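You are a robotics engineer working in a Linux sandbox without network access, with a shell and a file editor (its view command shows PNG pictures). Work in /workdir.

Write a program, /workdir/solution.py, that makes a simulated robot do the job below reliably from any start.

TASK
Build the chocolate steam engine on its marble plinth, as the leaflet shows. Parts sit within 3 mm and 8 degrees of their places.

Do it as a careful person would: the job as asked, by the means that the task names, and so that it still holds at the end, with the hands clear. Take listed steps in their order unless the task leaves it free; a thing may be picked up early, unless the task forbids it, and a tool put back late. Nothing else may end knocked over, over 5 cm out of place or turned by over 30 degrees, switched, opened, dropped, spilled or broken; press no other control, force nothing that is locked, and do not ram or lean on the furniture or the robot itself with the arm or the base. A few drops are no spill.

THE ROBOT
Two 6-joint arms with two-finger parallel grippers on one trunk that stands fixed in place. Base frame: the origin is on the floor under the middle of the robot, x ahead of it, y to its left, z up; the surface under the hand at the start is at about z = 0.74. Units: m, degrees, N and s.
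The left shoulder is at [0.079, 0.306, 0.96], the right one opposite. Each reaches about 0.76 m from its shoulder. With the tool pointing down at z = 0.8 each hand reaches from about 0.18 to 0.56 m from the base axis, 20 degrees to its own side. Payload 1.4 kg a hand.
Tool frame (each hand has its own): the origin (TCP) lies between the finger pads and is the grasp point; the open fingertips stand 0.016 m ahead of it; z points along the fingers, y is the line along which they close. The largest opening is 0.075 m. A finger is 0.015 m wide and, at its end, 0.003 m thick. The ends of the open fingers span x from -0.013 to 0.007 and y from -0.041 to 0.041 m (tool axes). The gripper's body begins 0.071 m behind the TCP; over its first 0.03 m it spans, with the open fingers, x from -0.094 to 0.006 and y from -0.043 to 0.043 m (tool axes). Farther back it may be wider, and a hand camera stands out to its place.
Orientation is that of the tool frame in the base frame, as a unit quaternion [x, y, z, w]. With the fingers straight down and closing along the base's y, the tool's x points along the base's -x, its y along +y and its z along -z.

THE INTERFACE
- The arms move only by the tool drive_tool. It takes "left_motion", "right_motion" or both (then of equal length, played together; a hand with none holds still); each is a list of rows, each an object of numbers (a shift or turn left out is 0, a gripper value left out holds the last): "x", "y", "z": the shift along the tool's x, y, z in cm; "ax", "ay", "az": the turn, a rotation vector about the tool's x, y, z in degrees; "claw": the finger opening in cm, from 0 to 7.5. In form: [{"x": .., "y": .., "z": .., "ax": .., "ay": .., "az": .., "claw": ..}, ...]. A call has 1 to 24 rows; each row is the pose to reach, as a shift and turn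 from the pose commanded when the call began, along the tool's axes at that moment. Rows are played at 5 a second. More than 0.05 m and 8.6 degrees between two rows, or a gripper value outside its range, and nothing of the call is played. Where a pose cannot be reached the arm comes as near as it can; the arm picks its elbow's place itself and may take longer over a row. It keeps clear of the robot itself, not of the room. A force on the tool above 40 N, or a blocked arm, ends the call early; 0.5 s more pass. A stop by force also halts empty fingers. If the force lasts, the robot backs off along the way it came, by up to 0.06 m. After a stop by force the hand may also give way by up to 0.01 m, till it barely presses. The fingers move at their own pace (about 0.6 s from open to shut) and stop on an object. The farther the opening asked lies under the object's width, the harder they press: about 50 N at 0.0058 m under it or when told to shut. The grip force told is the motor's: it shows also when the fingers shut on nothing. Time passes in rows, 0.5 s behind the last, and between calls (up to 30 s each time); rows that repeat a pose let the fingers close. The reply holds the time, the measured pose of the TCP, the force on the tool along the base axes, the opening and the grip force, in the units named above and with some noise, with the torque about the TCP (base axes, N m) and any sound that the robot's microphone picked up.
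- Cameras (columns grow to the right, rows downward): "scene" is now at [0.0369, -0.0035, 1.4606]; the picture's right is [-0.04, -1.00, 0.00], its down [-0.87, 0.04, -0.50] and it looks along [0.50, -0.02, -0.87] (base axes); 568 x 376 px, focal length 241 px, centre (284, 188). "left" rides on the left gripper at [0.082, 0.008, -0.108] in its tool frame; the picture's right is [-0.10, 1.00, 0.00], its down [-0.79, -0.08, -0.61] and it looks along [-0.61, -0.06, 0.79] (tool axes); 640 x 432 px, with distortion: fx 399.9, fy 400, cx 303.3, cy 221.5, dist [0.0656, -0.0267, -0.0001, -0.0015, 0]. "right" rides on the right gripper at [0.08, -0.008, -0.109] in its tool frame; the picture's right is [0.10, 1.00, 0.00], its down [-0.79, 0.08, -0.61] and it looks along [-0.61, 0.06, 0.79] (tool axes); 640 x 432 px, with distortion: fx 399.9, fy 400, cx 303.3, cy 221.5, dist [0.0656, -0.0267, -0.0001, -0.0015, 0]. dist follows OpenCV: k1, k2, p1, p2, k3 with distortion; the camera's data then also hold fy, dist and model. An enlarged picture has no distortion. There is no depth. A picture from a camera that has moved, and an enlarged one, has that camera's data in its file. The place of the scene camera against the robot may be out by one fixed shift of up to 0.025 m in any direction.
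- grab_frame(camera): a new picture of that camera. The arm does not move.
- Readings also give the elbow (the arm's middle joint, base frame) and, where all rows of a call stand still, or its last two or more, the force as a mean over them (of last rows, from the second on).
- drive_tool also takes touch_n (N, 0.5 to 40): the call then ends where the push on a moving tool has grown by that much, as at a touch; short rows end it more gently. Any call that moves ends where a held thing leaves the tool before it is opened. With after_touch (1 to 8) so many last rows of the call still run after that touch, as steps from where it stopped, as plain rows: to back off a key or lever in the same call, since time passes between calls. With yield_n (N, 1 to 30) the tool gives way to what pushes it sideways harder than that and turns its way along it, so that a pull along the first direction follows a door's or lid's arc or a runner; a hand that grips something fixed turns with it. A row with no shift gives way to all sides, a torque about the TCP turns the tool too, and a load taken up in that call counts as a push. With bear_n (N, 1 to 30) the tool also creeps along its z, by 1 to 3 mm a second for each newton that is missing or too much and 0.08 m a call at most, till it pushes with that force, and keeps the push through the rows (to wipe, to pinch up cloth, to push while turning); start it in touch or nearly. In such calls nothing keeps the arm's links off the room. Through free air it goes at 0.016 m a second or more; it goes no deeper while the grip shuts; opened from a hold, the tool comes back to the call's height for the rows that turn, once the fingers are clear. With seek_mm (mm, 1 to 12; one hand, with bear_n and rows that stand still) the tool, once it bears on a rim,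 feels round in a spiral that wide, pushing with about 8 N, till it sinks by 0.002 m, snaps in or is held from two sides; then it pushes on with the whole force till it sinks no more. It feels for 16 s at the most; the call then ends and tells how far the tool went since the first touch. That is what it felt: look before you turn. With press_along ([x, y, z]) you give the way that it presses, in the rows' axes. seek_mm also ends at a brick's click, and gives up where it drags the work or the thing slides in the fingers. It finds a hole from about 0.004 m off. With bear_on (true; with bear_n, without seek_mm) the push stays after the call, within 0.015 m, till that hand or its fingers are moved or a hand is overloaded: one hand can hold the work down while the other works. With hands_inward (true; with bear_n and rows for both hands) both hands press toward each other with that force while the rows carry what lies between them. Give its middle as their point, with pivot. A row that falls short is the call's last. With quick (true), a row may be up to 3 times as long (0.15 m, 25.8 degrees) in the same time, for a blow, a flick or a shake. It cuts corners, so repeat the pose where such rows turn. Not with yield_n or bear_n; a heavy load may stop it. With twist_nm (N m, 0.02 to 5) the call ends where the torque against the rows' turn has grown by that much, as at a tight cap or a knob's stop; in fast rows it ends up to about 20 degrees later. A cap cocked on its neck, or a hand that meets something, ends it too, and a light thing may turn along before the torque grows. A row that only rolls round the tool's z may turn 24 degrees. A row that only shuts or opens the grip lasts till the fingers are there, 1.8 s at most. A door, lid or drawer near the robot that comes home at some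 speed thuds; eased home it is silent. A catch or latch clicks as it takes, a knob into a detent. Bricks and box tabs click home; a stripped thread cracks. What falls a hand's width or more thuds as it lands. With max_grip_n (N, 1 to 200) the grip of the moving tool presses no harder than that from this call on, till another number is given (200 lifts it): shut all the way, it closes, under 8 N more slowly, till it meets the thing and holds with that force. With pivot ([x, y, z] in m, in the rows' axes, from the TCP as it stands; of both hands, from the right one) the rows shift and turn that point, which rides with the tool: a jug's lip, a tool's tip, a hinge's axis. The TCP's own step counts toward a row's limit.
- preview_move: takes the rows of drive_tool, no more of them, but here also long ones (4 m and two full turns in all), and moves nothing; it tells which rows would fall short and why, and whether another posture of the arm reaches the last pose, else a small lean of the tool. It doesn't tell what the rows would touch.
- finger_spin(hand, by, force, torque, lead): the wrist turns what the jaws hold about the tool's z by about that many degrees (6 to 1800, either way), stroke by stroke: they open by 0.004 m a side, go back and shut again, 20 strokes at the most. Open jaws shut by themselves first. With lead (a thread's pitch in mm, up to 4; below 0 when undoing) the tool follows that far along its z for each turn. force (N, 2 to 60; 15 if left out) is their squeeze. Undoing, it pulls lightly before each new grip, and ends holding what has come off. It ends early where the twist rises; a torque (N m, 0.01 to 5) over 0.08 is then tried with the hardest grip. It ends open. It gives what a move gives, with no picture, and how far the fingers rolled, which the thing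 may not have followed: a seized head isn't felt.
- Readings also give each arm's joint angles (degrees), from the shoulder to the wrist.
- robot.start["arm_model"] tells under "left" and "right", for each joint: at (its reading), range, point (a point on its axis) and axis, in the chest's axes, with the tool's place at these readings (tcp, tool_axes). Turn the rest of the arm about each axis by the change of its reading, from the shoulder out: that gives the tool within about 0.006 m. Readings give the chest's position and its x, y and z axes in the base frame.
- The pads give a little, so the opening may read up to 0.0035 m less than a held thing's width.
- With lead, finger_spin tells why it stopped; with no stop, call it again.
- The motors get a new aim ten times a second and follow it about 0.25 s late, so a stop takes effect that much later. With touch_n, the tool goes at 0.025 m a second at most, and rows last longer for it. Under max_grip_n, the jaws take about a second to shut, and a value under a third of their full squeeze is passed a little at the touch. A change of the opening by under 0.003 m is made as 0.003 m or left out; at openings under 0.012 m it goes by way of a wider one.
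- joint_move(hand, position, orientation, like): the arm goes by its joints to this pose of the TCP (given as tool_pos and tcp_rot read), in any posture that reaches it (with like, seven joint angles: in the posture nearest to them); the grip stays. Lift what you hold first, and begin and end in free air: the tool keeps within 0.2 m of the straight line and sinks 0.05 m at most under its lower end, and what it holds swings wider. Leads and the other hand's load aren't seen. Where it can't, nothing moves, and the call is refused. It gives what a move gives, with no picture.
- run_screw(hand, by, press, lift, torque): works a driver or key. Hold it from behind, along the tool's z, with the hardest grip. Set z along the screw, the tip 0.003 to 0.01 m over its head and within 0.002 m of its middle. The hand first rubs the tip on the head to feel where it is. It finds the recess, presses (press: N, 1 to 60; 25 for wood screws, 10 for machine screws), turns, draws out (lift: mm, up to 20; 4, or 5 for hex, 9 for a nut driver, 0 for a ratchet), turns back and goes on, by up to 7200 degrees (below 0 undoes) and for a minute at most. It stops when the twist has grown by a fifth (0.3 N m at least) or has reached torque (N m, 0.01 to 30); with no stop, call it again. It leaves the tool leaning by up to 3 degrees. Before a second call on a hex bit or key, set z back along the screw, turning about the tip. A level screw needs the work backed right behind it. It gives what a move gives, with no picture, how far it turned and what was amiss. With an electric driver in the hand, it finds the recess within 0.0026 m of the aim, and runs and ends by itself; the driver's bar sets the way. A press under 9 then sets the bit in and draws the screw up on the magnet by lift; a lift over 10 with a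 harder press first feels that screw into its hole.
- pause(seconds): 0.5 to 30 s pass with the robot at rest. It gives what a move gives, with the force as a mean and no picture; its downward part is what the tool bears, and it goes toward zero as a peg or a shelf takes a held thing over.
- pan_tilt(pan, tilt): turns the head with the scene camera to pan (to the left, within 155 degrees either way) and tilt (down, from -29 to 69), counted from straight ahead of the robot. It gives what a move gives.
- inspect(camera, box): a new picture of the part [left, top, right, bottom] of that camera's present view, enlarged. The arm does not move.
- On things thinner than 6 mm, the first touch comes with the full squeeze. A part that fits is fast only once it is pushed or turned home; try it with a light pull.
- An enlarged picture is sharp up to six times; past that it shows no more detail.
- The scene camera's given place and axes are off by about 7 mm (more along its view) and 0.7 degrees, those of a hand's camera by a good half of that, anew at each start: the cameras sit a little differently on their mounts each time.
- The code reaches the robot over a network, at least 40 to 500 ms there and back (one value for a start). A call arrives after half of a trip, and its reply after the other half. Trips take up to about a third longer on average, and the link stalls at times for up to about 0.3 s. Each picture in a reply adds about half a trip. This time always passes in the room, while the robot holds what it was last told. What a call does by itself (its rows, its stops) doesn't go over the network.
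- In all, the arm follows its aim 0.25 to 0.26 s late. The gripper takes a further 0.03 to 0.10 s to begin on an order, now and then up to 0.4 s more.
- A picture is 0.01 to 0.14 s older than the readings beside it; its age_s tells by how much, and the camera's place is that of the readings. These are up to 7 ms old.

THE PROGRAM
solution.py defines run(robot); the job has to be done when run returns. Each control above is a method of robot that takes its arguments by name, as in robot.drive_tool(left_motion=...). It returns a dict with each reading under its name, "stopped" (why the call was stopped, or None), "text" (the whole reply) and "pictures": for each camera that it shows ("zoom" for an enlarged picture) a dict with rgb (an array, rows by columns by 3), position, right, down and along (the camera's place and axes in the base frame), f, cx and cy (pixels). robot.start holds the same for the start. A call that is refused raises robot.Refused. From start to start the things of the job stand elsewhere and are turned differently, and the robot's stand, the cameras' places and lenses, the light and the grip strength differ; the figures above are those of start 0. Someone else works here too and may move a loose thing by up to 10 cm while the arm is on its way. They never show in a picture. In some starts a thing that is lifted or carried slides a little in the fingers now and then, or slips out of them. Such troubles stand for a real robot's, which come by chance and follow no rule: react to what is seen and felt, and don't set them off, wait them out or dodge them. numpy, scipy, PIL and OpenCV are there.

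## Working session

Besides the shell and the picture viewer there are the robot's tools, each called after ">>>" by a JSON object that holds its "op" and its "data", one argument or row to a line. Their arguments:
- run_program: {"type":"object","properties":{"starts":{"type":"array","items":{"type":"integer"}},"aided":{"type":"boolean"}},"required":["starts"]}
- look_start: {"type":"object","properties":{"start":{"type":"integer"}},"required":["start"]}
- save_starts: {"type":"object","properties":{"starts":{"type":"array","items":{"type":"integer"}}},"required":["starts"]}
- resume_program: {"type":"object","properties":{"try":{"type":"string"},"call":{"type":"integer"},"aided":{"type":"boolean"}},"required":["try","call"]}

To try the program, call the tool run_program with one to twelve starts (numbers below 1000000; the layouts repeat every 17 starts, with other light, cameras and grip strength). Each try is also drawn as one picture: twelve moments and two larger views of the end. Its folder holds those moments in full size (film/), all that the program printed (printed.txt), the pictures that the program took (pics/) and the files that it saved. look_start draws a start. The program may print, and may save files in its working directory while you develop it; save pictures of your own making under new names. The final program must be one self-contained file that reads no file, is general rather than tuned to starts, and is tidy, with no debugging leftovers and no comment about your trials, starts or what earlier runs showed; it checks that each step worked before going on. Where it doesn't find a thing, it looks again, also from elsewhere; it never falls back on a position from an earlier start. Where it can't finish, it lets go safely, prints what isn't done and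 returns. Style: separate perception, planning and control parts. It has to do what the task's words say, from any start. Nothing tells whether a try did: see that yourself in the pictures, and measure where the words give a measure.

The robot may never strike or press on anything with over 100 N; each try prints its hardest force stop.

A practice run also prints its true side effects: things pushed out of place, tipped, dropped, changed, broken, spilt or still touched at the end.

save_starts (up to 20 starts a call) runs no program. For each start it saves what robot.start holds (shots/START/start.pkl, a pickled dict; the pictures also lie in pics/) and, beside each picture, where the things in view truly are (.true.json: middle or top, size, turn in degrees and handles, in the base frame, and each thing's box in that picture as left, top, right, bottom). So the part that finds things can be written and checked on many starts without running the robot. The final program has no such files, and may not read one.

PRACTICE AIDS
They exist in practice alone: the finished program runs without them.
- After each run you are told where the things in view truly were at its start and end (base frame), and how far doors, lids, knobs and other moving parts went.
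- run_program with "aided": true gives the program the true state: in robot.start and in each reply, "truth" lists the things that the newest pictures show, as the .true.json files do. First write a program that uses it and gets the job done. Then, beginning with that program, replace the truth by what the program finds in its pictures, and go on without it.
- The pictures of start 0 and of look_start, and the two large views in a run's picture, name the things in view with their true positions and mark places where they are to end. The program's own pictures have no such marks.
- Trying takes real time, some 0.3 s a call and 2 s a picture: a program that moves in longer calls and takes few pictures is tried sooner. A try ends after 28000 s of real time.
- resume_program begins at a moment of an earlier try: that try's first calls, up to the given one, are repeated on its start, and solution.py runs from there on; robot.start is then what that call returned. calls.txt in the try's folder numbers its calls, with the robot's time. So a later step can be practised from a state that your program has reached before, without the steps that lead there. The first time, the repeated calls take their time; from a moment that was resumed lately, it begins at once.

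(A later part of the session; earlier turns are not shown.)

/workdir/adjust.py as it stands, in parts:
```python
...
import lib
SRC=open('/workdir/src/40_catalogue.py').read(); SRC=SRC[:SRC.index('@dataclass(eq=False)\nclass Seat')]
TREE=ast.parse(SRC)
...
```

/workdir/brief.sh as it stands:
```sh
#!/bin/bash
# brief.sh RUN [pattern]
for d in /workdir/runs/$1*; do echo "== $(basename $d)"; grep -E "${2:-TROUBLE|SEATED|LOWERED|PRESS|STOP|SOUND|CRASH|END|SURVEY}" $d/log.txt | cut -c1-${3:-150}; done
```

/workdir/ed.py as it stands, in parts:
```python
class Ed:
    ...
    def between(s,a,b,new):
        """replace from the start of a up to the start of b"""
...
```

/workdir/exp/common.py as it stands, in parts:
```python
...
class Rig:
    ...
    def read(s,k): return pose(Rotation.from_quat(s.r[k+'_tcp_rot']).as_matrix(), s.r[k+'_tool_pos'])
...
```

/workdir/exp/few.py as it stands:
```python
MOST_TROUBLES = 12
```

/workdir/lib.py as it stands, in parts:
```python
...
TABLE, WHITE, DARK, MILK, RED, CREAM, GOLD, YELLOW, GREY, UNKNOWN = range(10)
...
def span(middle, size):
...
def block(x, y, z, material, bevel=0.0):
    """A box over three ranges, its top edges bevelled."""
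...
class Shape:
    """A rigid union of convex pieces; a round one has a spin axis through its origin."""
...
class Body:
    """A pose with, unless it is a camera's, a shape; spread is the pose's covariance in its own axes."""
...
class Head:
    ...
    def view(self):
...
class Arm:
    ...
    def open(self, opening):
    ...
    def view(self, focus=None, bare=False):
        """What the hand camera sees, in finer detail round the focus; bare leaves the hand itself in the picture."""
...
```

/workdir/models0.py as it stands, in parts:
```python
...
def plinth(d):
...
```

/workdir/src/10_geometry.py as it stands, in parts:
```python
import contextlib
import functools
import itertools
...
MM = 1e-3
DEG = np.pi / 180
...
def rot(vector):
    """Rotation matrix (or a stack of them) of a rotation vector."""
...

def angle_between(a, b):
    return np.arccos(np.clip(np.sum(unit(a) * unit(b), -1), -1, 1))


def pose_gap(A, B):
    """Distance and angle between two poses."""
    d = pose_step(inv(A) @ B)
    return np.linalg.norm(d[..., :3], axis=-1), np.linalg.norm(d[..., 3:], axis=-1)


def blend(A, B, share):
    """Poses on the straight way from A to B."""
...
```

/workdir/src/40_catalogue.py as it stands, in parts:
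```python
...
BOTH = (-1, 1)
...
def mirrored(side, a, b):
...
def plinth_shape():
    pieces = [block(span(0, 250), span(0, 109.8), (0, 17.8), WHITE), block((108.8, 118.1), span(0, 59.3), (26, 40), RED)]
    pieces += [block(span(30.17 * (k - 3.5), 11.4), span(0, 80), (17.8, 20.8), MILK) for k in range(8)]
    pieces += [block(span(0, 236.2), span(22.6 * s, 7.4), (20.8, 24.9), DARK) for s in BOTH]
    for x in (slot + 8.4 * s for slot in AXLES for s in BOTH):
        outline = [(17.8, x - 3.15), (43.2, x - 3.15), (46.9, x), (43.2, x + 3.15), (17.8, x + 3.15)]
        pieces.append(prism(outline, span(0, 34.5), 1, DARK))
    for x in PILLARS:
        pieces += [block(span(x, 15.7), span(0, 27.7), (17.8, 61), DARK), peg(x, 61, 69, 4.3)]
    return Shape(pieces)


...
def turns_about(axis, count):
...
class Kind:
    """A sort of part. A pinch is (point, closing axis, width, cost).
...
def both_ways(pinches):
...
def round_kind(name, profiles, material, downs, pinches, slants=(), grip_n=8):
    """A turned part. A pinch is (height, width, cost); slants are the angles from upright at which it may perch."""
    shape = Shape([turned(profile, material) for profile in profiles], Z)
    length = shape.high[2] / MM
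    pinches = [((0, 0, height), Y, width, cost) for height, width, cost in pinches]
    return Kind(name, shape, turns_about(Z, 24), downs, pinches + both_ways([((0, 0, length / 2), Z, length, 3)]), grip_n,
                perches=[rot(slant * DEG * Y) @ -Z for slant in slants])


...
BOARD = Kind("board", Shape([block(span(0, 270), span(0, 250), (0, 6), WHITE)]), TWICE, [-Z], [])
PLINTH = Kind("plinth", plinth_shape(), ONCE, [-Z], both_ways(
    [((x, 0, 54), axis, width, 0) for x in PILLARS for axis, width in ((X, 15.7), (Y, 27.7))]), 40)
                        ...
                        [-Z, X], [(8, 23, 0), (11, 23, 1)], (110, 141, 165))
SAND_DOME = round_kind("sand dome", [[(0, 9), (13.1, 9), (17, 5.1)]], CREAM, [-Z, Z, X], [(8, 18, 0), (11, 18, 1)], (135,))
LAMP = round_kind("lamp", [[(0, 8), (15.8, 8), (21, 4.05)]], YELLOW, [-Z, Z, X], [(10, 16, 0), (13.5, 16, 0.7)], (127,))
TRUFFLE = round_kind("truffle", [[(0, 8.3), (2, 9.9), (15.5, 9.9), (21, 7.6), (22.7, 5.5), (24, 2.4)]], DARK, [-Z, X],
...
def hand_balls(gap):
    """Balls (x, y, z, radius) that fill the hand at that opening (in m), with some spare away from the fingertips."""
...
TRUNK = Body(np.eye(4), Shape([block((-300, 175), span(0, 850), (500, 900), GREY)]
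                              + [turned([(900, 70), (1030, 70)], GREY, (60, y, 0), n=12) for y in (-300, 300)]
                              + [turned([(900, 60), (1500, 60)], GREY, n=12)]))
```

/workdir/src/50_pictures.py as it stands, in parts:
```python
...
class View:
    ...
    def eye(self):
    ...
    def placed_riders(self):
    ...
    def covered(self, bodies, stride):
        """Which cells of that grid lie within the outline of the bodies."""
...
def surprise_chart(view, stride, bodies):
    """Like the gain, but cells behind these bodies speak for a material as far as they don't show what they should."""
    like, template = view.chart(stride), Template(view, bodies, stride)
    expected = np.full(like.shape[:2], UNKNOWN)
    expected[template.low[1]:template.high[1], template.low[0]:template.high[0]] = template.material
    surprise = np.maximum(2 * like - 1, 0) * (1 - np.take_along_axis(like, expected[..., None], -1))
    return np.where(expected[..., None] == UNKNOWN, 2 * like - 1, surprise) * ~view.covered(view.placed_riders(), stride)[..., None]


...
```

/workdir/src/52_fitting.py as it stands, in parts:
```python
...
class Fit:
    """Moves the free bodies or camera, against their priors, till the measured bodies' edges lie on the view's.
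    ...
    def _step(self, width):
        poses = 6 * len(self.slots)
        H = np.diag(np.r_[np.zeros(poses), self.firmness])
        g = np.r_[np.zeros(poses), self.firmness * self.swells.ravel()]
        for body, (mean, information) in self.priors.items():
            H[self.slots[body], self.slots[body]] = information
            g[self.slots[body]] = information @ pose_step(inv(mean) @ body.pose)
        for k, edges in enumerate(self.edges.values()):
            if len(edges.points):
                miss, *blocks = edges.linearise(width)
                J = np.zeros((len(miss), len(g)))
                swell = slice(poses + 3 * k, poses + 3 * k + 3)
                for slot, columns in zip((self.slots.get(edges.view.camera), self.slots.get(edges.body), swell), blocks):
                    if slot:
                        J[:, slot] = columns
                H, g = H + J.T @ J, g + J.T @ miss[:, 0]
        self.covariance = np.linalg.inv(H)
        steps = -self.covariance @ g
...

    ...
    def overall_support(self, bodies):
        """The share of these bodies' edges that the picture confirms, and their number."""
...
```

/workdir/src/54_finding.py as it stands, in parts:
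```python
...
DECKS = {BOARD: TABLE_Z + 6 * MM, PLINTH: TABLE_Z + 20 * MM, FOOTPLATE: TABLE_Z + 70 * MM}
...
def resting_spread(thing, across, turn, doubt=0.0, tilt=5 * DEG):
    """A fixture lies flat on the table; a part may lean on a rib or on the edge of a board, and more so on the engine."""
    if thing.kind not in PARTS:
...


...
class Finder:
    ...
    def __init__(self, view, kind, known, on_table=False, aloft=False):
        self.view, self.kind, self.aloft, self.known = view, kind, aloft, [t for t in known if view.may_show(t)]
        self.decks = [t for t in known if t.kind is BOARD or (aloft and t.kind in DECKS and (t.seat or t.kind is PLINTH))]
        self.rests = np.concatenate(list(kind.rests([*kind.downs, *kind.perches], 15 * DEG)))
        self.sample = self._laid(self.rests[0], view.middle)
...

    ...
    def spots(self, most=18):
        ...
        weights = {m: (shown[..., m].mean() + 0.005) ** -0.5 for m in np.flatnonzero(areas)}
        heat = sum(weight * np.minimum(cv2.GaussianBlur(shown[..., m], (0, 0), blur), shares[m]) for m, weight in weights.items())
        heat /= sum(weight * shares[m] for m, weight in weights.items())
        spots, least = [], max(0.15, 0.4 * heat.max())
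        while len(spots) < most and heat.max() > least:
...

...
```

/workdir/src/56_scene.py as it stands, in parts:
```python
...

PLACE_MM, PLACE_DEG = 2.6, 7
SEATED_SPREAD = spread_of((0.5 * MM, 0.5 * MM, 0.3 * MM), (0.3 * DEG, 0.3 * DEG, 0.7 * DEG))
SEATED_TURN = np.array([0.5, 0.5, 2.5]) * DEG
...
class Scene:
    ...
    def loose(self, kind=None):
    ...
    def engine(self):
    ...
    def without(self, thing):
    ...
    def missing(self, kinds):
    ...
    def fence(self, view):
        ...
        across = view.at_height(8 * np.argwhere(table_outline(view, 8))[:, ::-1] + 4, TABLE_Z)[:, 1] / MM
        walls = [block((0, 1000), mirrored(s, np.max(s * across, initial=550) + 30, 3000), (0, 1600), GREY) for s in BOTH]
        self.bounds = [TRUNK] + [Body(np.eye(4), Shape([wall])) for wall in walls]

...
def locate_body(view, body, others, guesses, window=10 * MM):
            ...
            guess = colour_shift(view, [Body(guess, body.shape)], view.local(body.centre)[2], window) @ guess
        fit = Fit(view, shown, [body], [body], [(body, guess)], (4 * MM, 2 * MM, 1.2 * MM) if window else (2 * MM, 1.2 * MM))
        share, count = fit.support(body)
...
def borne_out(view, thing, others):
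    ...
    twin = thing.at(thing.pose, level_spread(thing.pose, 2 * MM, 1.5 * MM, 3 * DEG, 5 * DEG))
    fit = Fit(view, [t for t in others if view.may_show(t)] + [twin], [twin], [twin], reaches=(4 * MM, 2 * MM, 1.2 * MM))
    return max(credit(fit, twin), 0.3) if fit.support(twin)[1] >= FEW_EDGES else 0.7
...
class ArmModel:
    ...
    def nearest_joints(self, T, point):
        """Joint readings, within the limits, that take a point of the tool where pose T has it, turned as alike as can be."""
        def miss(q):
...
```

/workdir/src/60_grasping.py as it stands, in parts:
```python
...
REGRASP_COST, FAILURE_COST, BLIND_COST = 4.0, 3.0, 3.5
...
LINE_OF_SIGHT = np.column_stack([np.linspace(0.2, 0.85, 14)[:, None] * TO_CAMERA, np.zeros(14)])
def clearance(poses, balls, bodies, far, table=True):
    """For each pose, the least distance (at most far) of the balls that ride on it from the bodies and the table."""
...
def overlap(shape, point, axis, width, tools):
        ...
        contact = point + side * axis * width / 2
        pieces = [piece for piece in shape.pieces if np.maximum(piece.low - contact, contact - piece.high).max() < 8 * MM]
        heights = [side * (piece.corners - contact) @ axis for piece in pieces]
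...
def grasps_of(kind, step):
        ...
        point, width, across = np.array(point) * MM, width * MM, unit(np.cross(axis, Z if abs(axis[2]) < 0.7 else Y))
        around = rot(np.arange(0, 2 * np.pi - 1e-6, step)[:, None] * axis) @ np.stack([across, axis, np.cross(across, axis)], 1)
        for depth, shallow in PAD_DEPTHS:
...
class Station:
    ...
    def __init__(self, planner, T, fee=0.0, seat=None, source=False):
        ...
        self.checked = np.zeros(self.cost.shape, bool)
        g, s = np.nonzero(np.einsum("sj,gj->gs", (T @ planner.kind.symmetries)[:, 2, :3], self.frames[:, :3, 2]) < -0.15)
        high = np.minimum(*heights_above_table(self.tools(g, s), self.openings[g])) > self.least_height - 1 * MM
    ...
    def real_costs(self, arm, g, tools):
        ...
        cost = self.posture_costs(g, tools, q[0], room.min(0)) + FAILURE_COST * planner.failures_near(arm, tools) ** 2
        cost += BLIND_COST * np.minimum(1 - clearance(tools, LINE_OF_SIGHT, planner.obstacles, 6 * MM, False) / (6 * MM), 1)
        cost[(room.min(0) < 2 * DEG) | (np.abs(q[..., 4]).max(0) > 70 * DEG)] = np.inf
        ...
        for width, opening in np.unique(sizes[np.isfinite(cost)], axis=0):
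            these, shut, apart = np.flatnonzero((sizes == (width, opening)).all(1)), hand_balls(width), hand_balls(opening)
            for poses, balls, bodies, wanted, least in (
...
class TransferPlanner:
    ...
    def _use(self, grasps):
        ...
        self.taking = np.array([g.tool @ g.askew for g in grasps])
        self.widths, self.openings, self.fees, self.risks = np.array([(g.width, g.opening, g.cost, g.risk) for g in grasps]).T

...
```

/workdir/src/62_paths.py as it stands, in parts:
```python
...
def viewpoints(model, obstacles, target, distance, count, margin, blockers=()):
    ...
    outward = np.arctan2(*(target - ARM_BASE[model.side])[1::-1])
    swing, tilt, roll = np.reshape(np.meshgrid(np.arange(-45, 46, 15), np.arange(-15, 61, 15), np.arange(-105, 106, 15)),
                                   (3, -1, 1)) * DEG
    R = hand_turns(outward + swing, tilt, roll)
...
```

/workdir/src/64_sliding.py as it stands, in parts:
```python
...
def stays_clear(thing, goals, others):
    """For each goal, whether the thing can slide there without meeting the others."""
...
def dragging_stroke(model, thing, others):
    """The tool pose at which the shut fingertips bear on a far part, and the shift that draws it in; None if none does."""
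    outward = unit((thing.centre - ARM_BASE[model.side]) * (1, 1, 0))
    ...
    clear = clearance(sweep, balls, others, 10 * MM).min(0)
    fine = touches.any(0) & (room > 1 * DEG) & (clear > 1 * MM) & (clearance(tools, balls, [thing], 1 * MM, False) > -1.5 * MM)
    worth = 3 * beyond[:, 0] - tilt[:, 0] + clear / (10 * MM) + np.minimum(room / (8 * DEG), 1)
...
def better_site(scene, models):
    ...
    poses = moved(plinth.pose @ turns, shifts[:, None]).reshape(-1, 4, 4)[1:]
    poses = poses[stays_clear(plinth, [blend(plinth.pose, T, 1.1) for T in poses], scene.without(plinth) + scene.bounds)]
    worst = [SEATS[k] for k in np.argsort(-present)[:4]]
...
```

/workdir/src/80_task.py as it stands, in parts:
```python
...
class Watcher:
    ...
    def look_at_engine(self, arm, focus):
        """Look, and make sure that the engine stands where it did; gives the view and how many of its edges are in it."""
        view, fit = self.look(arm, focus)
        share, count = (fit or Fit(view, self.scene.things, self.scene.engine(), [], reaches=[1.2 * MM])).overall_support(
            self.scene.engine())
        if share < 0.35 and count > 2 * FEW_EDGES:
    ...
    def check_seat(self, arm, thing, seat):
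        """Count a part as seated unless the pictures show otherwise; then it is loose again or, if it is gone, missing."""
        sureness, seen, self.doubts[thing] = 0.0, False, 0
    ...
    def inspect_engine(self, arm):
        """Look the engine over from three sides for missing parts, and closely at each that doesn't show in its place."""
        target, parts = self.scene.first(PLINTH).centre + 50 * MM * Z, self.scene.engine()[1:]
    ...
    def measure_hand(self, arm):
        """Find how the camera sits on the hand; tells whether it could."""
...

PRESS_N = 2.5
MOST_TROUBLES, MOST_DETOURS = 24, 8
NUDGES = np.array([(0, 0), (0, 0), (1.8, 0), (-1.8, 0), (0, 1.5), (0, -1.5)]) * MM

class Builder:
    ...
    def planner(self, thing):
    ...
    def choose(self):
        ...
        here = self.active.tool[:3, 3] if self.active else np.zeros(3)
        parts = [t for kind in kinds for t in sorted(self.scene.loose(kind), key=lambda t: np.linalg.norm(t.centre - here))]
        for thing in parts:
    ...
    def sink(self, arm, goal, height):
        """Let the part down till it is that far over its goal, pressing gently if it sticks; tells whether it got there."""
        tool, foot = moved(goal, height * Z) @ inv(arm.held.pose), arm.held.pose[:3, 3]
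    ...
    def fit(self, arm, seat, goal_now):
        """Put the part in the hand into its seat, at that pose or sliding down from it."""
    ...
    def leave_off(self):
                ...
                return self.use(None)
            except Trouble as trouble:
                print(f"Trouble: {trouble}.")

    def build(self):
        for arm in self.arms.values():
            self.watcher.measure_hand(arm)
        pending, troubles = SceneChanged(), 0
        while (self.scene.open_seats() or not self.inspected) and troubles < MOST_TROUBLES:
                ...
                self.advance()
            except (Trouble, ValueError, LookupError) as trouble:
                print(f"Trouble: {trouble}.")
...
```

```bash
cd /workdir && cat > tmp/e.py <<'EOF'
exec(open('/workdir/ed.py').read())
with Ed('10_geometry.py') as R:
    R("import contextlib\n",'''"""Builds the chocolate steam engine on its marble plinth.

Perception fits solid models of the parts to the edges in the cameras' pictures, and learns the arms' errors from the
hand cameras. Planning picks arm, grasp and free ways, with regrasps on the table where one carry won't do. Control
moves the arms to true poses. The job puts the parts on in the leaflet's order, and checks each of them.
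"""
import contextlib
''')
    R.between("def angle_between(","def pose_gap(","")
with Ed('40_catalogue.py') as R:
    R("WHITE), block((108.8, 118.1), span(0, 59.3), (26, 40), RED)]","WHITE),\n              block((108.8, 118.1), span(0, 59.3), (26, 40), RED)]")
    R('''    return Kind(name, shape, turns_about(Z, 24), downs, pinches + both_ways([((0, 0, length / 2), Z, length, 3)]), grip_n,
                perches=[rot(slant * DEG * Y) @ -Z for slant in slants])''','''    pinches += both_ways([((0, 0, length / 2), Z, length, 3)])
    perches = [rot(slant * DEG * Y) @ -Z for slant in slants]
    return Kind(name, shape, turns_about(Z, 24), downs, pinches, grip_n, perches=perches)''')
    R("CREAM, [-Z, Z, X], [(8, 18, 0), (11, 18, 1)], (135,))","CREAM, [-Z, Z, X],\n                       [(8, 18, 0), (11, 18, 1)], (135,))")
with Ed('50_pictures.py') as R:
    R('''    return np.where(expected[..., None] == UNKNOWN, 2 * like - 1, surprise) * ~view.covered(view.placed_riders(), stride)[..., None]''',
      '''    gain = np.where(expected[..., None] == UNKNOWN, 2 * like - 1, surprise)
    return gain * ~view.covered(view.placed_riders(), stride)[..., None]''')
with Ed('52_fitting.py') as R:
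    R('''                for slot, columns in zip((self.slots.get(edges.view.camera), self.slots.get(edges.body), swell), blocks):''',
      '''                slots = self.slots.get(edges.view.camera), self.slots.get(edges.body), swell
                for slot, columns in zip(slots, blocks):''')
with Ed('54_finding.py') as R:
    R("a part may lean on a rib or on the edge of a board, and more so on the engine.","a part may lean on a rib or a board's edge, and more so on the engine.")
    R('''        self.decks = [t for t in known if t.kind is BOARD or (aloft and t.kind in DECKS and (t.seat or t.kind is PLINTH))]''',
      '''        self.decks = [t for t in known
                      if t.kind is BOARD or (aloft and t.kind in DECKS and (t.seat or t.kind is PLINTH))]''')
    R("shares[m]) for m, weight in weights.items())\n        heat /=","shares[m])\n                   for m, weight in weights.items())\n        heat /=")
with Ed('56_scene.py') as R:
    R('''        walls = [block((0, 1000), mirrored(s, np.max(s * across, initial=550) + 30, 3000), (0, 1600), GREY) for s in BOTH]
        self.bounds = [TRUNK] + [Body(np.eye(4), Shape([wall])) for wall in walls]''','''        beyond = [mirrored(s, np.max(s * across, initial=550) + 30, 3000) for s in BOTH]
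        self.bounds = [TRUNK] + [Body(np.eye(4), Shape([block((0, 1000), y, (0, 1600), GREY)])) for y in beyond]''')
    R('''[(body, guess)], (4 * MM, 2 * MM, 1.2 * MM) if window else (2 * MM, 1.2 * MM))''','''[(body, guess)], NEAR_REACHES[0 if window else 1:])''')
    R("reaches=(4 * MM, 2 * MM, 1.2 * MM))","reaches=NEAR_REACHES)")
    R("PLACE_MM, PLACE_DEG = 2.6, 7\n","NEAR_REACHES = 4 * MM, 2 * MM, 1.2 * MM\nPLACE_MM, PLACE_DEG = 2.6, 7\n")
    R("that take a point of the tool where pose T has it, turned as alike as can be.","that put a point of the tool where T has it, turned as alike as can be.")
    R('''"""Joint readings, within the limits, that put''','''"""Joint readings within the limits that put''')
with Ed('60_grasping.py') as R:
    R('''        pieces = [piece for piece in shape.pieces if np.maximum(piece.low - contact, contact - piece.high).max() < 8 * MM]''',
      '''        pieces = [p for p in shape.pieces if np.maximum(p.low - contact, contact - p.high).max() < 8 * MM]''')
    R('''        around = rot(np.arange(0, 2 * np.pi - 1e-6, step)[:, None] * axis) @ np.stack([across, axis, np.cross(across, axis)], 1)''',
      '''        square = np.stack([across, axis, np.cross(across, axis)], 1)
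        around = rot(np.arange(0, 2 * np.pi - 1e-6, step)[:, None] * axis) @ square''')
    R('''        g, s = np.nonzero(np.einsum("sj,gj->gs", (T @ planner.kind.symmetries)[:, 2, :3], self.frames[:, :3, 2]) < -0.15)''',
      '''        g, s = np.nonzero(self.frames[:, :3, 2] @ (T @ planner.kind.symmetries)[:, 2, :3].T < -0.15)''')
    R('''        cost += BLIND_COST * np.minimum(1 - clearance(tools, LINE_OF_SIGHT, planner.obstacles, 6 * MM, False) / (6 * MM), 1)''',
      '''        sight = clearance(tools, LINE_OF_SIGHT, planner.obstacles, 6 * MM, False)
        cost += BLIND_COST * np.minimum(1 - sight / (6 * MM), 1)''')
    R('''            these, shut, apart = np.flatnonzero((sizes == (width, opening)).all(1)), hand_balls(width), hand_balls(opening)''',
      '''            these = np.flatnonzero((sizes == (width, opening)).all(1))
            shut, apart = hand_balls(width), hand_balls(opening)''')
    R('''        self.widths, self.openings, self.fees, self.risks = np.array([(g.width, g.opening, g.cost, g.risk) for g in grasps]).T''',
      '''        self.widths, self.openings = np.transpose([(g.width, g.opening) for g in grasps])
        self.fees, self.risks = np.transpose([(g.cost, g.risk) for g in grasps])''')
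with Ed('62_paths.py') as R:
    R('''    swing, tilt, roll = np.reshape(np.meshgrid(np.arange(-45, 46, 15), np.arange(-15, 61, 15), np.arange(-105, 106, 15)),
                                   (3, -1, 1)) * DEG''','''    angles = np.meshgrid(np.arange(-45, 46, 15), np.arange(-15, 61, 15), np.arange(-105, 106, 15))
    swing, tilt, roll = np.reshape(angles, (3, -1, 1)) * DEG''')
with Ed('64_sliding.py') as R:
    R("and the shift that draws it in; None if none does.","and the shift that draws it in; or None.")
    R('''    fine = touches.any(0) & (room > 1 * DEG) & (clear > 1 * MM) & (clearance(tools, balls, [thing], 1 * MM, False) > -1.5 * MM)''',
      '''    tips_only = touches.any(0) & (clearance(tools, balls, [thing], 1 * MM, False) > -1.5 * MM)
    fine = tips_only & (room > 1 * DEG) & (clear > 1 * MM)''')
    R('''    poses = poses[stays_clear(plinth, [blend(plinth.pose, T, 1.1) for T in poses], scene.without(plinth) + scene.bounds)]''',
      '''    farther = [blend(plinth.pose, T, 1.1) for T in poses]
    poses = poses[stays_clear(plinth, farther, scene.without(plinth) + scene.bounds)]''')
with Ed('80_task.py') as R:
    R("gives the view and how many of its edges are in it.","gives the view and the number of its edges.")
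    R('''        share, count = (fit or Fit(view, self.scene.things, self.scene.engine(), [], reaches=[1.2 * MM])).overall_support(
            self.scene.engine())''','''        fit = fit or Fit(view, self.scene.things, self.scene.engine(), [], reaches=[1.2 * MM])
        share, count = fit.overall_support(self.scene.engine())''')
    R("then it is loose again or, if it is gone, missing.","then it is loose again, or missing.")
    R("and closely at each that doesn't show in its place.","and closely at any that doesn't show seated.")
    R('''        parts = [t for kind in kinds for t in sorted(self.scene.loose(kind), key=lambda t: np.linalg.norm(t.centre - here))]''',
      '''        parts = sorted((t for t in self.scene.loose() if t.kind in kinds),
                       key=lambda t: (kinds.index(t.kind), np.linalg.norm(t.centre - here)))''')
    R('''"""Let the part down till it is that far over its goal, pressing gently if it sticks; tells whether it got there."""''',
      '''"""Let the part down to that far over its goal, pressing gently if it sticks; tells whether it got there."""''')
    R('''            except Trouble as trouble:
                print(f"Trouble: {trouble}.")

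    def build(self):
        for arm in self.arms.values():
            self.watcher.measure_hand(arm)
''','''            except SETBACKS as trouble:
                print(f"Trouble: {trouble}.")

    def build(self):
        for arm in self.arms.values():
            with contextlib.suppress(*SETBACKS):
                self.watcher.measure_hand(arm)
''')
    R("except (Trouble, ValueError, LookupError) as trouble:","except SETBACKS as trouble:")
    R("PRESS_N = 2.5\n","PRESS_N = 2.5\nSETBACKS = Trouble, ValueError, LookupError  # the latter two come from fits and plans that have nothing to go on\n")
EOF
python3 -c "exec(open('tmp/e.py').read())"; python3 build.py exp/dbg.py exp/few.py; awk 'length>120 {print FILENAME":"FNR": "$0}' src/*.py; timeout 500 ./dry.sh "[4]" "[15]" 2>&1 | tail
```

```text
4 whee:r15(6s) whee:l16(7s) whee:l11 foot:l15>l11 boil:l4 bunk:r12(8s)>l2 cab:r8>l4 lamp:r11 funn:l5 stea:l6 sand:l6 truf:r11>l7 truf:l6 roof:l6 36s
15 whee:l0 whee:l4 whee:r0 foot:l3 boil:r11(14s) bunk:r1 cab:r0 lamp:r6>l1 funn:r1 stea:r14>l5 truf:r3 truf:r13 roof:r2 28s
```

>>> {"op": "run_program", "data": {
  "starts": [73,34,47,49,50,24,19,25]
}}

```text
start 73: the program ran to its end; ended at 1232 s after 508 calls; force stops 0; side effects: none; picture: runs/029_start73/film.png
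truly, at the start (base frame, m): marble track plinth middle [0.497, -0.054, 0.774], turned -92.0 degrees; chocolate wheelset middle [0.337, 0.015, 0.757], turned -161.0 degrees; chocolate wheelset middle [0.417, 0.128, 0.76], turned -81.0 degrees; chocolate wheelset middle [0.36, 0.334, 0.763], turned -173.0 degrees; chocolate footplate middle [0.607, 0.436, 0.754], turned -8.0 degrees; chocolate boiler middle [0.639, 0.309, 0.772], turned 146.0 degrees; chocolate funnel middle [0.401, -0.391, 0.764], turned 41.0 degrees; steam dome middle [0.385, -0.052, 0.751], turned 143.0 degrees; sand dome middle [0.459, -0.256, 0.754], turned 17.0 degrees; chocolate cab middle [0.637, -0.141, 0.768], turned -92.0 degrees; cab roof middle [0.613, 0.044, 0.749], turned -8.0 degrees; coal bunker middle [0.596, -0.353, 0.758], turned 33.0 degrees; coal truffle middle [0.54, -0.471, 0.758], turned -77.0 degrees; coal truffle middle [0.549, -0.525, 0.758], turned 173.0 degrees; parts board middle [0.494, 0.281, 0.745], turned -77.0 degrees; parts board middle [0.469, -0.381, 0.743], turned -108.0 degrees
truly, at the end (base frame, m): marble track plinth middle [0.497, -0.054, 0.774], turned -92.0 degrees; chocolate wheelset middle [0.494, -0.111, 0.782], turned -92.0 degrees; chocolate wheelset middle [0.5, 0.002, 0.782], turned -92.0 degrees; chocolate wheelset middle [0.497, -0.046, 0.782], turned 88.0 degrees; chocolate footplate middle [0.497, -0.049, 0.81], turned -92.0 degrees; chocolate boiler middle [0.645, 0.257, 0.762], turned 92.0 degrees; chocolate funnel middle [0.401, -0.391, 0.764], turned 41.0 degrees; steam dome middle [0.385, -0.052, 0.751], turned 143.0 degrees; sand dome middle [0.459, -0.256, 0.754], turned 17.0 degrees; chocolate cab middle [0.637, -0.141,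 0.768], turned -92.0 degrees; cab roof middle [0.613, 0.044, 0.749], turned -8.0 degrees; coal bunker middle [0.596, -0.353, 0.758], turned 33.0 degrees; coal truffle middle [0.54, -0.471, 0.758], turned -77.0 degrees; coal truffle middle [0.549, -0.525, 0.758], turned 173.0 degrees
Trouble: the boiler has slipped out of the fingers.
Trouble: there is no way to take the boiler to its place.
Trouble: the boiler is not where it was.
Trouble: the boiler is not where it was.
Trouble: the boiler is not where it was.
Trouble: the boiler is not where it was.
Trouble: the boiler is not where it was.
Trouble: the boiler is not where it was.
Trouble: the boiler is not where it was.
Trouble: the boiler is not where it was.
Trouble: the boiler is not where it was.
Trouble: the boiler is not where it was.
Not in place: boiler, bunker, cab, lamp, funnel, steam dome, sand dome, truffle, truffle, roof.

start 34: the program ran to its end; ended at 1546 s after 1026 calls; force stops 0; side effects: none; picture: runs/029_start34/film.png
truly, at the start (base frame, m): marble track plinth middle [0.492, -0.061, 0.774], turned -99.0 degrees; chocolate wheelset middle [0.56, 0.29, 0.763], turned -113.0 degrees; chocolate wheelset middle [0.287, 0.057, 0.757], turned -167.0 degrees; chocolate wheelset middle [0.332, 0.334, 0.757], turned -22.0 degrees; chocolate footplate middle [0.678, 0.377, 0.755], turned -7.0 degrees; chocolate boiler middle [0.669, 0.073, 0.768], turned 153.0 degrees; chocolate funnel middle [0.646, -0.517, 0.758], turned -164.0 degrees; steam dome middle [0.605, -0.163, 0.751], turned 129.0 degrees; sand dome middle [0.703, -0.018, 0.748], turned -11.0 degrees; chocolate lamp middle [0.379, -0.262, 0.75], turned 96.0 degrees; chocolate cab middle [0.572, -0.379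, 0.774], turned 86.0 degrees; cab roof middle [0.675, 0.283, 0.755], turned 143.0 degrees; coal bunker middle [0.513, -0.453, 0.758], turned -93.0 degrees; coal truffle middle [0.346, -0.347, 0.752], turned 6.0 degrees; coal truffle middle [0.464, -0.35, 0.758], turned -68.0 degrees; parts board middle [0.578, 0.271, 0.745], turned -88.0 degrees
truly, at the end (base frame, m): marble track plinth middle [0.492, -0.061, 0.774], turned -99.0 degrees; chocolate wheelset middle [0.501, -0.007, 0.782], turned 81.0 degrees; chocolate wheelset middle [0.483, -0.117, 0.782], turned -99.0 degrees; chocolate wheelset middle [0.493, -0.054, 0.782], turned 81.0 degrees; chocolate footplate middle [0.492, -0.057, 0.81], turned -99.0 degrees; chocolate boiler middle [0.496, -0.027, 0.838], turned -98.0 degrees; chocolate funnel middle [0.5, 0.005, 0.876], turned -143.0 degrees; steam dome middle [0.496, -0.025, 0.869], turned 152.0 degrees; sand dome middle [0.493, -0.053, 0.866], turned -42.0 degrees; chocolate lamp middle [0.505, 0.031, 0.82], turned 161.0 degrees; chocolate cab middle [0.486, -0.1, 0.838], turned -99.0 degrees; cab roof middle [0.486, -0.1, 0.869], turned 81.0 degrees; coal bunker middle [0.479, -0.139, 0.822], turned 81.0 degrees; coal truffle middle [0.466, -0.138, 0.835], turned 89.0 degrees; coal truffle middle [0.491, -0.138, 0.835], turned -137.0 degrees
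The engine is built.

start 47: the program ran to its end; ended at 1651 s after 1038 calls; force stops 0; side effects: none; picture: runs/029_start47/film.png
truly, at the start (base frame, m): marble track plinth middle [0.382, 0.053, 0.774], turned -4.0 degrees; chocolate wheelset middle [0.362, 0.506, 0.757], turned 59.0 degrees; chocolate wheelset middle [0.521, 0.217, 0.76], turned -29.0 degrees; chocolate wheelset middle [0.721, 0.374, 0.757], turned -65.0 degrees; chocolate footplate middle [0.295, 0.272, 0.749], turned 80.0 degrees; chocolate boiler middle [0.536, 0.395, 0.774], turned -21.0 degrees; chocolate funnel middle [0.509, -0.272, 0.764], turned 129.0 degrees; steam dome middle [0.646, 0.047, 0.751], turned -159.0 degrees; sand dome middle [0.493, -0.38, 0.754], turned -51.0 degrees; chocolate lamp middle [0.473, -0.165, 0.756], turned -4.0 degrees; chocolate cab middle [0.398, -0.323, 0.774], turned -44.0 degrees; cab roof middle [0.61, 0.133, 0.749], turned -71.0 degrees; coal bunker middle [0.65, -0.415, 0.755], turned -31.0 degrees; coal truffle middle [0.428, -0.374, 0.758], turned 143.0 degrees; coal truffle middle [0.72, -0.191, 0.752], turned -31.0 degrees; parts board middle [0.53, 0.345, 0.745], turned -90.0 degrees
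truly, at the end (base frame, m): marble track plinth middle [0.382, 0.053, 0.774], turned -4.0 degrees; chocolate wheelset middle [0.439, 0.048, 0.782], turned -4.0 degrees; chocolate wheelset middle [0.326, 0.056, 0.782], turned -4.0 degrees; chocolate wheelset middle [0.374, 0.053, 0.782], turned 176.0 degrees; chocolate footplate middle [0.379, 0.053, 0.81], turned -3.0 degrees; chocolate boiler middle [0.349, 0.054, 0.838], turned -3.0 degrees; chocolate funnel middle [0.317, 0.057, 0.876], turned -39.0 degrees; steam dome middle [0.347, 0.054, 0.869], turned -41.0 degrees; sand dome middle [0.376, 0.052, 0.866], turned -144.0 degrees; chocolate lamp middle [0.289, 0.057, 0.82], turned -97.0 degrees; chocolate cab middle [0.422, 0.05, 0.838], turned -4.0 degrees; cab roof middle [0.422, 0.049, 0.869], turned -4.0 degrees; coal bunker middle [0.461, 0.049, 0.822], turned 177.0 degrees; coal truffle middle [0.46, 0.036, 0.835], turned 156.0 degrees; coal truffle middle [0.46, 0.061, 0.835], turned -169.0 degrees
Trouble: the bunker is not where it was.
The engine is built.

start 49: the program ran to its end; ended at 1564 s after 975 calls; force stops 0; side effects: none; picture: runs/029_start49/film.png
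truly, at the start (base frame, m): marble track plinth middle [0.534, -0.046, 0.774], turned -94.0 degrees; chocolate wheelset middle [0.295, 0.271, 0.757], turned -57.0 degrees; chocolate wheelset middle [0.334, -0.004, 0.757], turned -12.0 degrees; chocolate wheelset middle [0.511, 0.433, 0.757], turned 71.0 degrees; chocolate footplate middle [0.543, 0.263, 0.755], turned -89.0 degrees; chocolate boiler middle [0.64, -0.024, 0.768], turned -84.0 degrees; chocolate funnel middle [0.37, -0.354, 0.758], turned 1.0 degrees; steam dome middle [0.672, -0.198, 0.754], turned -142.0 degrees; sand dome middle [0.646, -0.15, 0.748], turned -72.0 degrees; chocolate cab middle [0.488, -0.29, 0.774], turned -94.0 degrees; cab roof middle [0.345, 0.14, 0.749], turned -41.0 degrees; coal bunker middle [0.479, -0.492, 0.756], turned -154.0 degrees; coal truffle middle [0.551, -0.494, 0.749], turned -7.0 degrees; coal truffle middle [0.451, -0.23, 0.758], turned -166.0 degrees; parts board middle [0.561, -0.343, 0.743], turned -90.0 degrees; parts board middle [0.543, 0.259, 0.745], turned -89.0 degrees
truly, at the end (base frame, m): marble track plinth middle [0.534, -0.046, 0.774], turned -94.0 degrees; chocolate wheelset middle [0.538, 0.01, 0.782], turned 86.0 degrees; chocolate wheelset middle [0.529, -0.101, 0.782], turned 86.0 degrees; chocolate wheelset middle [0.535, -0.037, 0.782], turned 86.0 degrees; chocolate footplate middle [0.534, -0.042, 0.81], turned -93.0 degrees; chocolate boiler middle [0.535, -0.012, 0.838], turned -93.0 degrees; chocolate funnel middle [0.538, 0.02, 0.876], turned 41.0 degrees; steam dome middle [0.535, -0.01, 0.869], turned -116.0 degrees; sand dome middle [0.533, -0.039, 0.866], turned -46.0 degrees; chocolate lamp middle [0.539, 0.047,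 0.82], turned -55.0 degrees; chocolate cab middle [0.531, -0.086, 0.838], turned 87.0 degrees; cab roof middle [0.53, -0.087, 0.869], turned -93.0 degrees; coal bunker middle [0.529, -0.125, 0.822], turned -93.0 degrees; coal truffle middle [0.517, -0.125, 0.835], turned -122.0 degrees; coal truffle middle [0.541, -0.123, 0.835], turned -3.0 degrees
Trouble: the footplate has slipped out of the fingers.
Trouble: the right arm doesn't get where it should.
The engine is built.

start 50: the program ran to its end; ended at 2273 s after 1438 calls; force stops 0; side effects: none; picture: runs/029_start50/film.png
truly, at the start (base frame, m): marble track plinth middle [0.54, 0.028, 0.774], turned 175.0 degrees; chocolate wheelset middle [0.592, 0.103, 0.757], turned 68.0 degrees; chocolate wheelset middle [0.34, 0.289, 0.757], turned -155.0 degrees; chocolate wheelset middle [0.387, 0.392, 0.757], turned -94.0 degrees; chocolate footplate middle [0.572, 0.361, 0.755], turned 86.0 degrees; chocolate boiler middle [0.714, 0.345, 0.773], turned 166.0 degrees; chocolate funnel middle [0.708, -0.287, 0.751], turned 103.0 degrees; steam dome middle [0.742, -0.31, 0.751], turned 152.0 degrees; sand dome middle [0.557, -0.459, 0.748], turned 11.0 degrees; chocolate lamp middle [0.348, -0.295, 0.75], turned 129.0 degrees; chocolate cab middle [0.433, -0.41, 0.773], turned -57.0 degrees; cab roof middle [0.792, 0.232, 0.749], turned 16.0 degrees; coal bunker middle [0.553, -0.383, 0.758], turned -69.0 degrees; coal truffle middle [0.549, -0.238, 0.758], turned -30.0 degrees; coal truffle middle [0.432, -0.099, 0.752], turned -75.0 degrees; parts board middle [0.563, -0.308, 0.743], turned -90.0 degrees
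truly, at the end (base frame, m): marble track plinth middle [0.516, 0.055, 0.774], turned 151.0 degrees; chocolate wheelset middle [0.467, 0.082, 0.782], turned -29.0 degrees; chocolate wheelset middle [0.523, 0.051, 0.782], turned 151.0 degrees; chocolate wheelset middle [0.566, 0.028, 0.782], turned 151.0 degrees; chocolate footplate middle [0.519, 0.054, 0.81], turned 152.0 degrees; chocolate boiler middle [0.545, 0.04, 0.838], turned 151.0 degrees; chocolate funnel middle [0.572, 0.025, 0.876], turned 76.0 degrees; steam dome middle [0.547, 0.038, 0.869], turned 169.0 degrees; sand dome middle [0.521, 0.053, 0.866], turned 103.0 degrees; chocolate lamp middle [0.598, 0.012, 0.82], turned 161.0 degrees; chocolate cab middle [0.481, 0.074, 0.838], turned -29.0 degrees; cab roof middle [0.481, 0.074, 0.869], turned -29.0 degrees; coal bunker middle [0.445, 0.093, 0.822], turned -28.0 degrees; coal truffle middle [0.44, 0.081, 0.835], turned -58.0 degrees; coal truffle middle [0.451, 0.103, 0.835], turned -44.0 degrees
Trouble: there is no way to take the funnel to its place.
Trouble: the truffle is not where it was.
Trouble: the truffle is not where it was.
Trouble: the truffle is nowhere to be seen.
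Trouble: the truffle is not where it was.
Trouble: there is no way to take the truffle to its place.
Trouble: the truffle is nowhere to be seen.
The engine is built.

start 24: the program ran to its end; ended at 1910 s after 1181 calls; force stops 0; side effects: none; picture: runs/029_start24/film.png
truly, at the start (base frame, m): marble track plinth middle [0.517, 0.033, 0.774], turned -7.0 degrees; chocolate wheelset middle [0.489, 0.54, 0.757], turned -34.0 degrees; chocolate wheelset middle [0.532, 0.151, 0.757], turned -87.0 degrees; chocolate wheelset middle [0.424, 0.432, 0.757], turned -156.0 degrees; chocolate footplate middle [0.392, 0.241, 0.749], turned -121.0 degrees; chocolate boiler middle [0.777, 0.425, 0.773], turned -116.0 degrees; chocolate funnel middle [0.589, -0.346, 0.764], turned -7.0 degrees; steam dome middle [0.654, -0.309, 0.757], turned 105.0 degrees; sand dome middle [0.512, -0.076, 0.748], turned -89.0 degrees; chocolate lamp middle [0.452, -0.104, 0.75], turned 73.0 degrees; chocolate cab middle [0.723, 0.035, 0.768], turned 22.0 degrees; cab roof middle [0.745, 0.307, 0.755], turned -16.0 degrees; coal bunker middle [0.496, -0.254, 0.758], turned 71.0 degrees; coal truffle middle [0.779, -0.38, 0.752], turned -91.0 degrees; coal truffle middle [0.511, -0.18, 0.758], turned 157.0 degrees; parts board middle [0.641, 0.342, 0.745], turned -91.0 degrees
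truly, at the end (base frame, m): marble track plinth middle [0.485, 0.031, 0.774], turned 13.0 degrees; chocolate wheelset middle [0.54, 0.045, 0.782], turned 13.0 degrees; chocolate wheelset middle [0.43, 0.019, 0.782], turned -167.0 degrees; chocolate wheelset middle [0.478, 0.03, 0.782], turned -167.0 degrees; chocolate footplate middle [0.481, 0.03, 0.81], turned 13.0 degrees; chocolate boiler middle [0.451, 0.023, 0.838], turned 13.0 degrees; chocolate funnel middle [0.419, 0.015, 0.876], turned 50.0 degrees; steam dome middle [0.448, 0.023, 0.869], turned 96.0 degrees; sand dome middle [0.477, 0.028, 0.866], turned -107.0 degrees; chocolate lamp middle [0.394, 0.011, 0.82], turned 86.0 degrees; chocolate cab middle [0.523, 0.039, 0.838], turned 11.0 degrees; cab roof middle [0.523, 0.039, 0.869], turned -169.0 degrees; coal bunker middle [0.561, 0.048, 0.822], turned -167.0 degrees; coal truffle middle [0.564, 0.037, 0.835], turned -33.0 degrees; coal truffle middle [0.555, 0.061, 0.835], turned -172.0 degrees
The engine is built.

start 19: the program ran to its end; ended at 1928 s after 1239 calls; force stops 0; side effects: none; picture: runs/029_start19/film.png
truly, at the start (base frame, m): marble track plinth middle [0.478, 0.095, 0.774], turned 92.0 degrees; chocolate wheelset middle [0.498, 0.376, 0.763], turned 31.0 degrees; chocolate wheelset middle [0.596, 0.446, 0.763], turned -179.0 degrees; chocolate wheelset middle [0.345, 0.466, 0.757], turned 163.0 degrees; chocolate footplate middle [0.76, 0.412, 0.754], turned -171.0 degrees; chocolate boiler middle [0.387, 0.284, 0.768], turned 93.0 degrees; chocolate funnel middle [0.531, -0.181, 0.764], turned -173.0 degrees; steam dome middle [0.535, -0.42, 0.751], turned -57.0 degrees; sand dome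 middle [0.493, -0.07, 0.754], turned 54.0 degrees; chocolate lamp middle [0.515, -0.328, 0.756], turned -120.0 degrees; chocolate cab middle [0.46, -0.153, 0.771], turned 115.0 degrees; cab roof middle [0.638, 0.517, 0.755], turned -94.0 degrees; coal bunker middle [0.753, -0.148, 0.756], turned -117.0 degrees; coal truffle middle [0.769, -0.295, 0.752], turned 161.0 degrees; coal truffle middle [0.646, -0.349, 0.749], turned 176.0 degrees; parts board middle [0.603, 0.398, 0.745], turned -90.0 degrees
truly, at the end (base frame, m): marble track plinth middle [0.478, 0.095, 0.774], turned 92.0 degrees; chocolate wheelset middle [0.478, 0.086, 0.782], turned -88.0 degrees; chocolate wheelset middle [0.475, 0.15, 0.782], turned 93.0 degrees; chocolate wheelset middle [0.48, 0.039, 0.782], turned 92.0 degrees; chocolate footplate middle [0.477, 0.091, 0.81], turned 92.0 degrees; chocolate boiler middle [0.479, 0.061, 0.838], turned 92.0 degrees; chocolate funnel middle [0.48, 0.028, 0.876], turned -127.0 degrees; steam dome middle [0.478, 0.059, 0.869], turned -175.0 degrees; sand dome middle [0.478, 0.088, 0.866], turned 57.0 degrees; chocolate lamp middle [0.481, 0.003, 0.82], turned 60.0 degrees; chocolate cab middle [0.476, 0.134, 0.838], turned 93.0 degrees; cab roof middle [0.476, 0.133, 0.869], turned -86.0 degrees; coal bunker middle [0.473, 0.174, 0.822], turned 93.0 degrees; coal truffle middle [0.484, 0.174, 0.838], turned 62.0 degrees; coal truffle middle [0.46, 0.174, 0.838], turned -91.0 degrees
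Trouble: the boiler has slipped out of the fingers.
Trouble: the bunker has slipped out of the fingers.
Trouble: the bunker is not where it was.
The engine is built.

start 25: the program ran to its end; ended at 1467 s after 1047 calls; force stops 0; side effects: none; picture: runs/029_start25/film.png
truly, at the start (base frame, m): marble track plinth middle [0.376, 0.22, 0.774], turned -4.0 degrees; chocolate wheelset middle [0.63, 0.294, 0.757], turned -79.0 degrees; chocolate wheelset middle [0.616, 0.449, 0.763], turned -149.0 degrees; chocolate wheelset middle [0.41, 0.507, 0.757], turned -132.0 degrees; chocolate footplate middle [0.595, 0.638, 0.754], turned 74.0 degrees; chocolate boiler middle [0.712, 0.552, 0.774], turned 70.0 degrees; chocolate funnel middle [0.327, 0.071, 0.758], turned -144.0 degrees; steam dome middle [0.511, 0.044, 0.757], turned -34.0 degrees; sand dome middle [0.661, 0.271, 0.748], turned -131.0 degrees; chocolate lamp middle [0.651, -0.051, 0.756], turned 62.0 degrees; chocolate cab middle [0.578, 0.206, 0.768], turned -74.0 degrees; cab roof middle [0.463, 0.373, 0.749], turned 0.0 degrees; coal bunker middle [0.519, -0.308, 0.752], turned 135.0 degrees; coal truffle middle [0.485, -0.028, 0.758], turned 25.0 degrees; coal truffle middle [0.514, 0.092, 0.758], turned -179.0 degrees; parts board middle [0.599, 0.492, 0.745], turned -87.0 degrees
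truly, at the end (base frame, m): marble track plinth middle [0.376, 0.22, 0.774], turned -4.0 degrees; chocolate wheelset middle [0.32, 0.224, 0.782], turned 175.0 degrees; chocolate wheelset middle [0.368, 0.22, 0.782], turned 176.0 degrees; chocolate wheelset middle [0.432, 0.215, 0.782], turned 176.0 degrees; chocolate footplate middle [0.373, 0.22, 0.81], turned -3.0 degrees; chocolate boiler middle [0.343, 0.221, 0.838], turned -3.0 degrees; chocolate funnel middle [0.311, 0.222, 0.876], turned -162.0 degrees; steam dome middle [0.341, 0.221, 0.869], turned 71.0 degrees; sand dome middle [0.37, 0.219, 0.866], turned 121.0 degrees; chocolate lamp middle [0.283, 0.225, 0.82], turned 99.0 degrees; chocolate cab middle [0.415, 0.218, 0.838], turned 177.0 degrees; cab roof middle [0.415, 0.218, 0.869], turned 177.0 degrees; coal bunker middle [0.455, 0.217, 0.822], turned 177.0 degrees; coal truffle middle [0.453, 0.229, 0.835], turned -129.0 degrees; coal truffle middle [0.453, 0.205, 0.835], turned 89.0 degrees
Trouble: the lamp doesn't sit in its place.
Trouble: there is no way to take the lamp to its place.
The engine is built.
```

```bash
cd /workdir; ./brief.sh 029 "SITE|STROKE|TROUBLE|CRASH|STOP|SOUND|END|LOWERED False|SEATED False|SEATED True truf" 110 | uniq -f2 | cut -c1-120
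```

```text
== 029_start19
[  48] SITE None 7s
[ 243] STOP stopped in row 7 (left hand): the held thing left the tool; the commanded pose is now the measured
[ 243] TROUBLE the boiler has slipped out of the fingers
[ 330] STOP stopped in row 5 (right hand): the held thing left the tool; the commanded pose is now the measure
[ 330] TROUBLE the bunker has slipped out of the fingers
[ 417] STROKE bunker (766,-52,756) 89^ yaw-14 r 762 (767,-57,780) 70v yaw109 tip [1.7 0.6 18.3] q [16.2 95.7 2
[ 465] STROKE bunker (742,-83,756) 90v yaw-107 r 728 (747,-82,782) 60v yaw-73 tip [6.8 2.1 18.3] q [23.5 82.5 
[ 606] TROUBLE the bunker is not where it was
[1029] SEATED True truffle [-0.1 -1.4 0.1] 0.5
[1034] STROKE truffle (776,-295,741) 6^ yaw-0 r 718 (769,-293,775) 55v yaw-90 tip [4.1 0. 13.6] q [6.7 80.4 44
[1164] SEATED True truffle [-2.1 1.4 0.] 0.3
[1238] SEATED True truffle [-0.8 0.5 -0.] 0.2
[1239] END open [] cpu 299
== 029_start24
[  46] SITE left cost 0.7 w28 [-33. 0.] 21 80s
[ 921] SEATED True truffle [-3.1 -0.5 -0.3] 0.5
[ 928] STROKE truffle (791,-388,741) 1^ yaw115 r 737 (783,-385,774) 60v yaw-97 tip [3.9 -0.5 13.6] q [-0.7 87.
[1049] SEATED True truffle [0.6 -0. -0.] 0.2
[1172] SEATED True truffle [-2.6 -1.8 -0.3] 0.5
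[1179] SEATED True truffle [0.4 -0.4 0.] 0.0
[1181] END open [] cpu 451
== 029_start25
[  46] SITE None 7s
[ 545] TROUBLE the lamp doesn't sit in its place
[ 545] SEATED False lamp [-1.1 4.9 -3.4] 1.6
[ 579] TROUBLE there is no way to take the lamp to its place
[ 732] STROKE lamp (300,236,819) 90^ yaw-29 r 230 (303,247,841) 30v yaw-129 tip [3.6 -0.8 9.2] q [-1.5 -21.3 1
[ 894] SEATED True truffle [-1. 0.4 -0.] 0.1
[ 960] SEATED True truffle [-1.7 -1. -0.1] 0.1
[1030] SEATED True truffle [-1.1 0.3 -0.] 0.1
[1045] SEATED True truffle [-2.6 -0.3 0.2] 0.4
[1047] END open [] cpu 273
== 029_start34
[  47] SITE None 6s
[ 666] STROKE sand dome (708,-20,740) 1^ yaw-0 r 704 (698,-23,769) 50v yaw-115 tip [-0.8 -0.4 10.4] q [26.9 85
[ 691] STROKE sand dome (710,-17,740) 1^ yaw-0 r 707 (698,-22,769) 50v yaw-115 tip [-2.5 -1.1 10.4] q [27.1 86
[ 717] STROKE sand dome (711,-16,739) 1^ yaw-0 r 708 (706,-21,769) 45v yaw114 tip [3.3 1.4 10.4] q [20.3 85.3 
[ 861] SEATED True truffle [-2.1 -0.6 0.] 0.1
[ 933] SEATED True truffle [0.7 -1. -0.1] 0.1
[1013] SEATED True truffle [-2.2 -0.1 -0.] 0.1
[1025] SEATED True truffle [1.3 -1.1 -0.] 0.1
[1026] END open [] cpu 172
== 029_start47
[  44] SITE None 9s
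[ 411] TROUBLE the bunker is not where it was
[ 830] SEATED True truffle [0.1 0.1 0.] 0.1
[ 939] SEATED True truffle [-0.9 -0.3 -0.] 0.1
[1020] SEATED True truffle [-0.8 -0.4 0.1] 0.1
[1036] SEATED True truffle [-0.8 -0.6 -0.] 0.2
[1038] END open [] cpu 187
== 029_start49
[  47] SITE None 6s
[ 209] STOP stopped in row 14 (left hand): the held thing left the tool; the commanded pose is now the measure
[ 209] TROUBLE the footplate has slipped out of the fingers
[ 382] TROUBLE the right arm doesn't get where it should
[ 778] SEATED True truffle [-2.7 -0.4 -0.] 0.4
[ 837] SEATED True truffle [1.2 0.2 0.] 0.2
[ 872] LOWERED False [-0.1 0.4 8.] 1.7
[ 891] LOWERED False [-0.5 1.5 7.8] 1.6
[ 915] LOWERED False [0.3 1.7 7.7] 2.3
[ 971] SEATED True truffle [-2.3 -0.7 -0.1] 0.2
[ 974] SEATED True truffle [1.1 0.3 0.] 0.3
[ 975] END open [] cpu 157
== 029_start50
[  48] SITE left cost 12.3 w28 [-23.3 23.3] -21 51s
[ 563] TROUBLE there is no way to take the funnel to its place
[ 772] LOWERED False [-2.3 -0.6 10.9] 0.9
[ 894] TROUBLE the truffle is not where it was
[1076] SEATED True truffle [-0.8 0.5 0.] 0.3
[1130] TROUBLE the truffle is nowhere to be seen
[1149] TROUBLE the truffle is not where it was
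[1175] TROUBLE there is no way to take the truffle to its place
[1213] SEATED True truffle [-0.9 0.6 0.] 0.6
[1266] TROUBLE the truffle is nowhere to be seen
[1345] SEATED True truffle [-1.2 0.6 0.] 0.1
[1350] STROKE roof (813,223,743) 1^ yaw16 r 736 (813,225,769) 65v yaw-96 tip [12.8 -1.3 11.3] q [-0.5 89.3 35.
[1438] END open [] cpu 426
== 029_start73
[  47] SITE None 6s
[ 275] STOP stopped in row 9 (left hand): the held thing left the tool; the commanded pose is now the measured
[ 275] TROUBLE the boiler has slipped out of the fingers
[ 290] TROUBLE there is no way to take the boiler to its place
[ 328] TROUBLE the boiler is not where it was
[ 508] END open ['boiler', 'bunker', 'cab', 'lamp', 'funnel', 'steam dome', 'sand dome', 'truffle', 'truffle',
```

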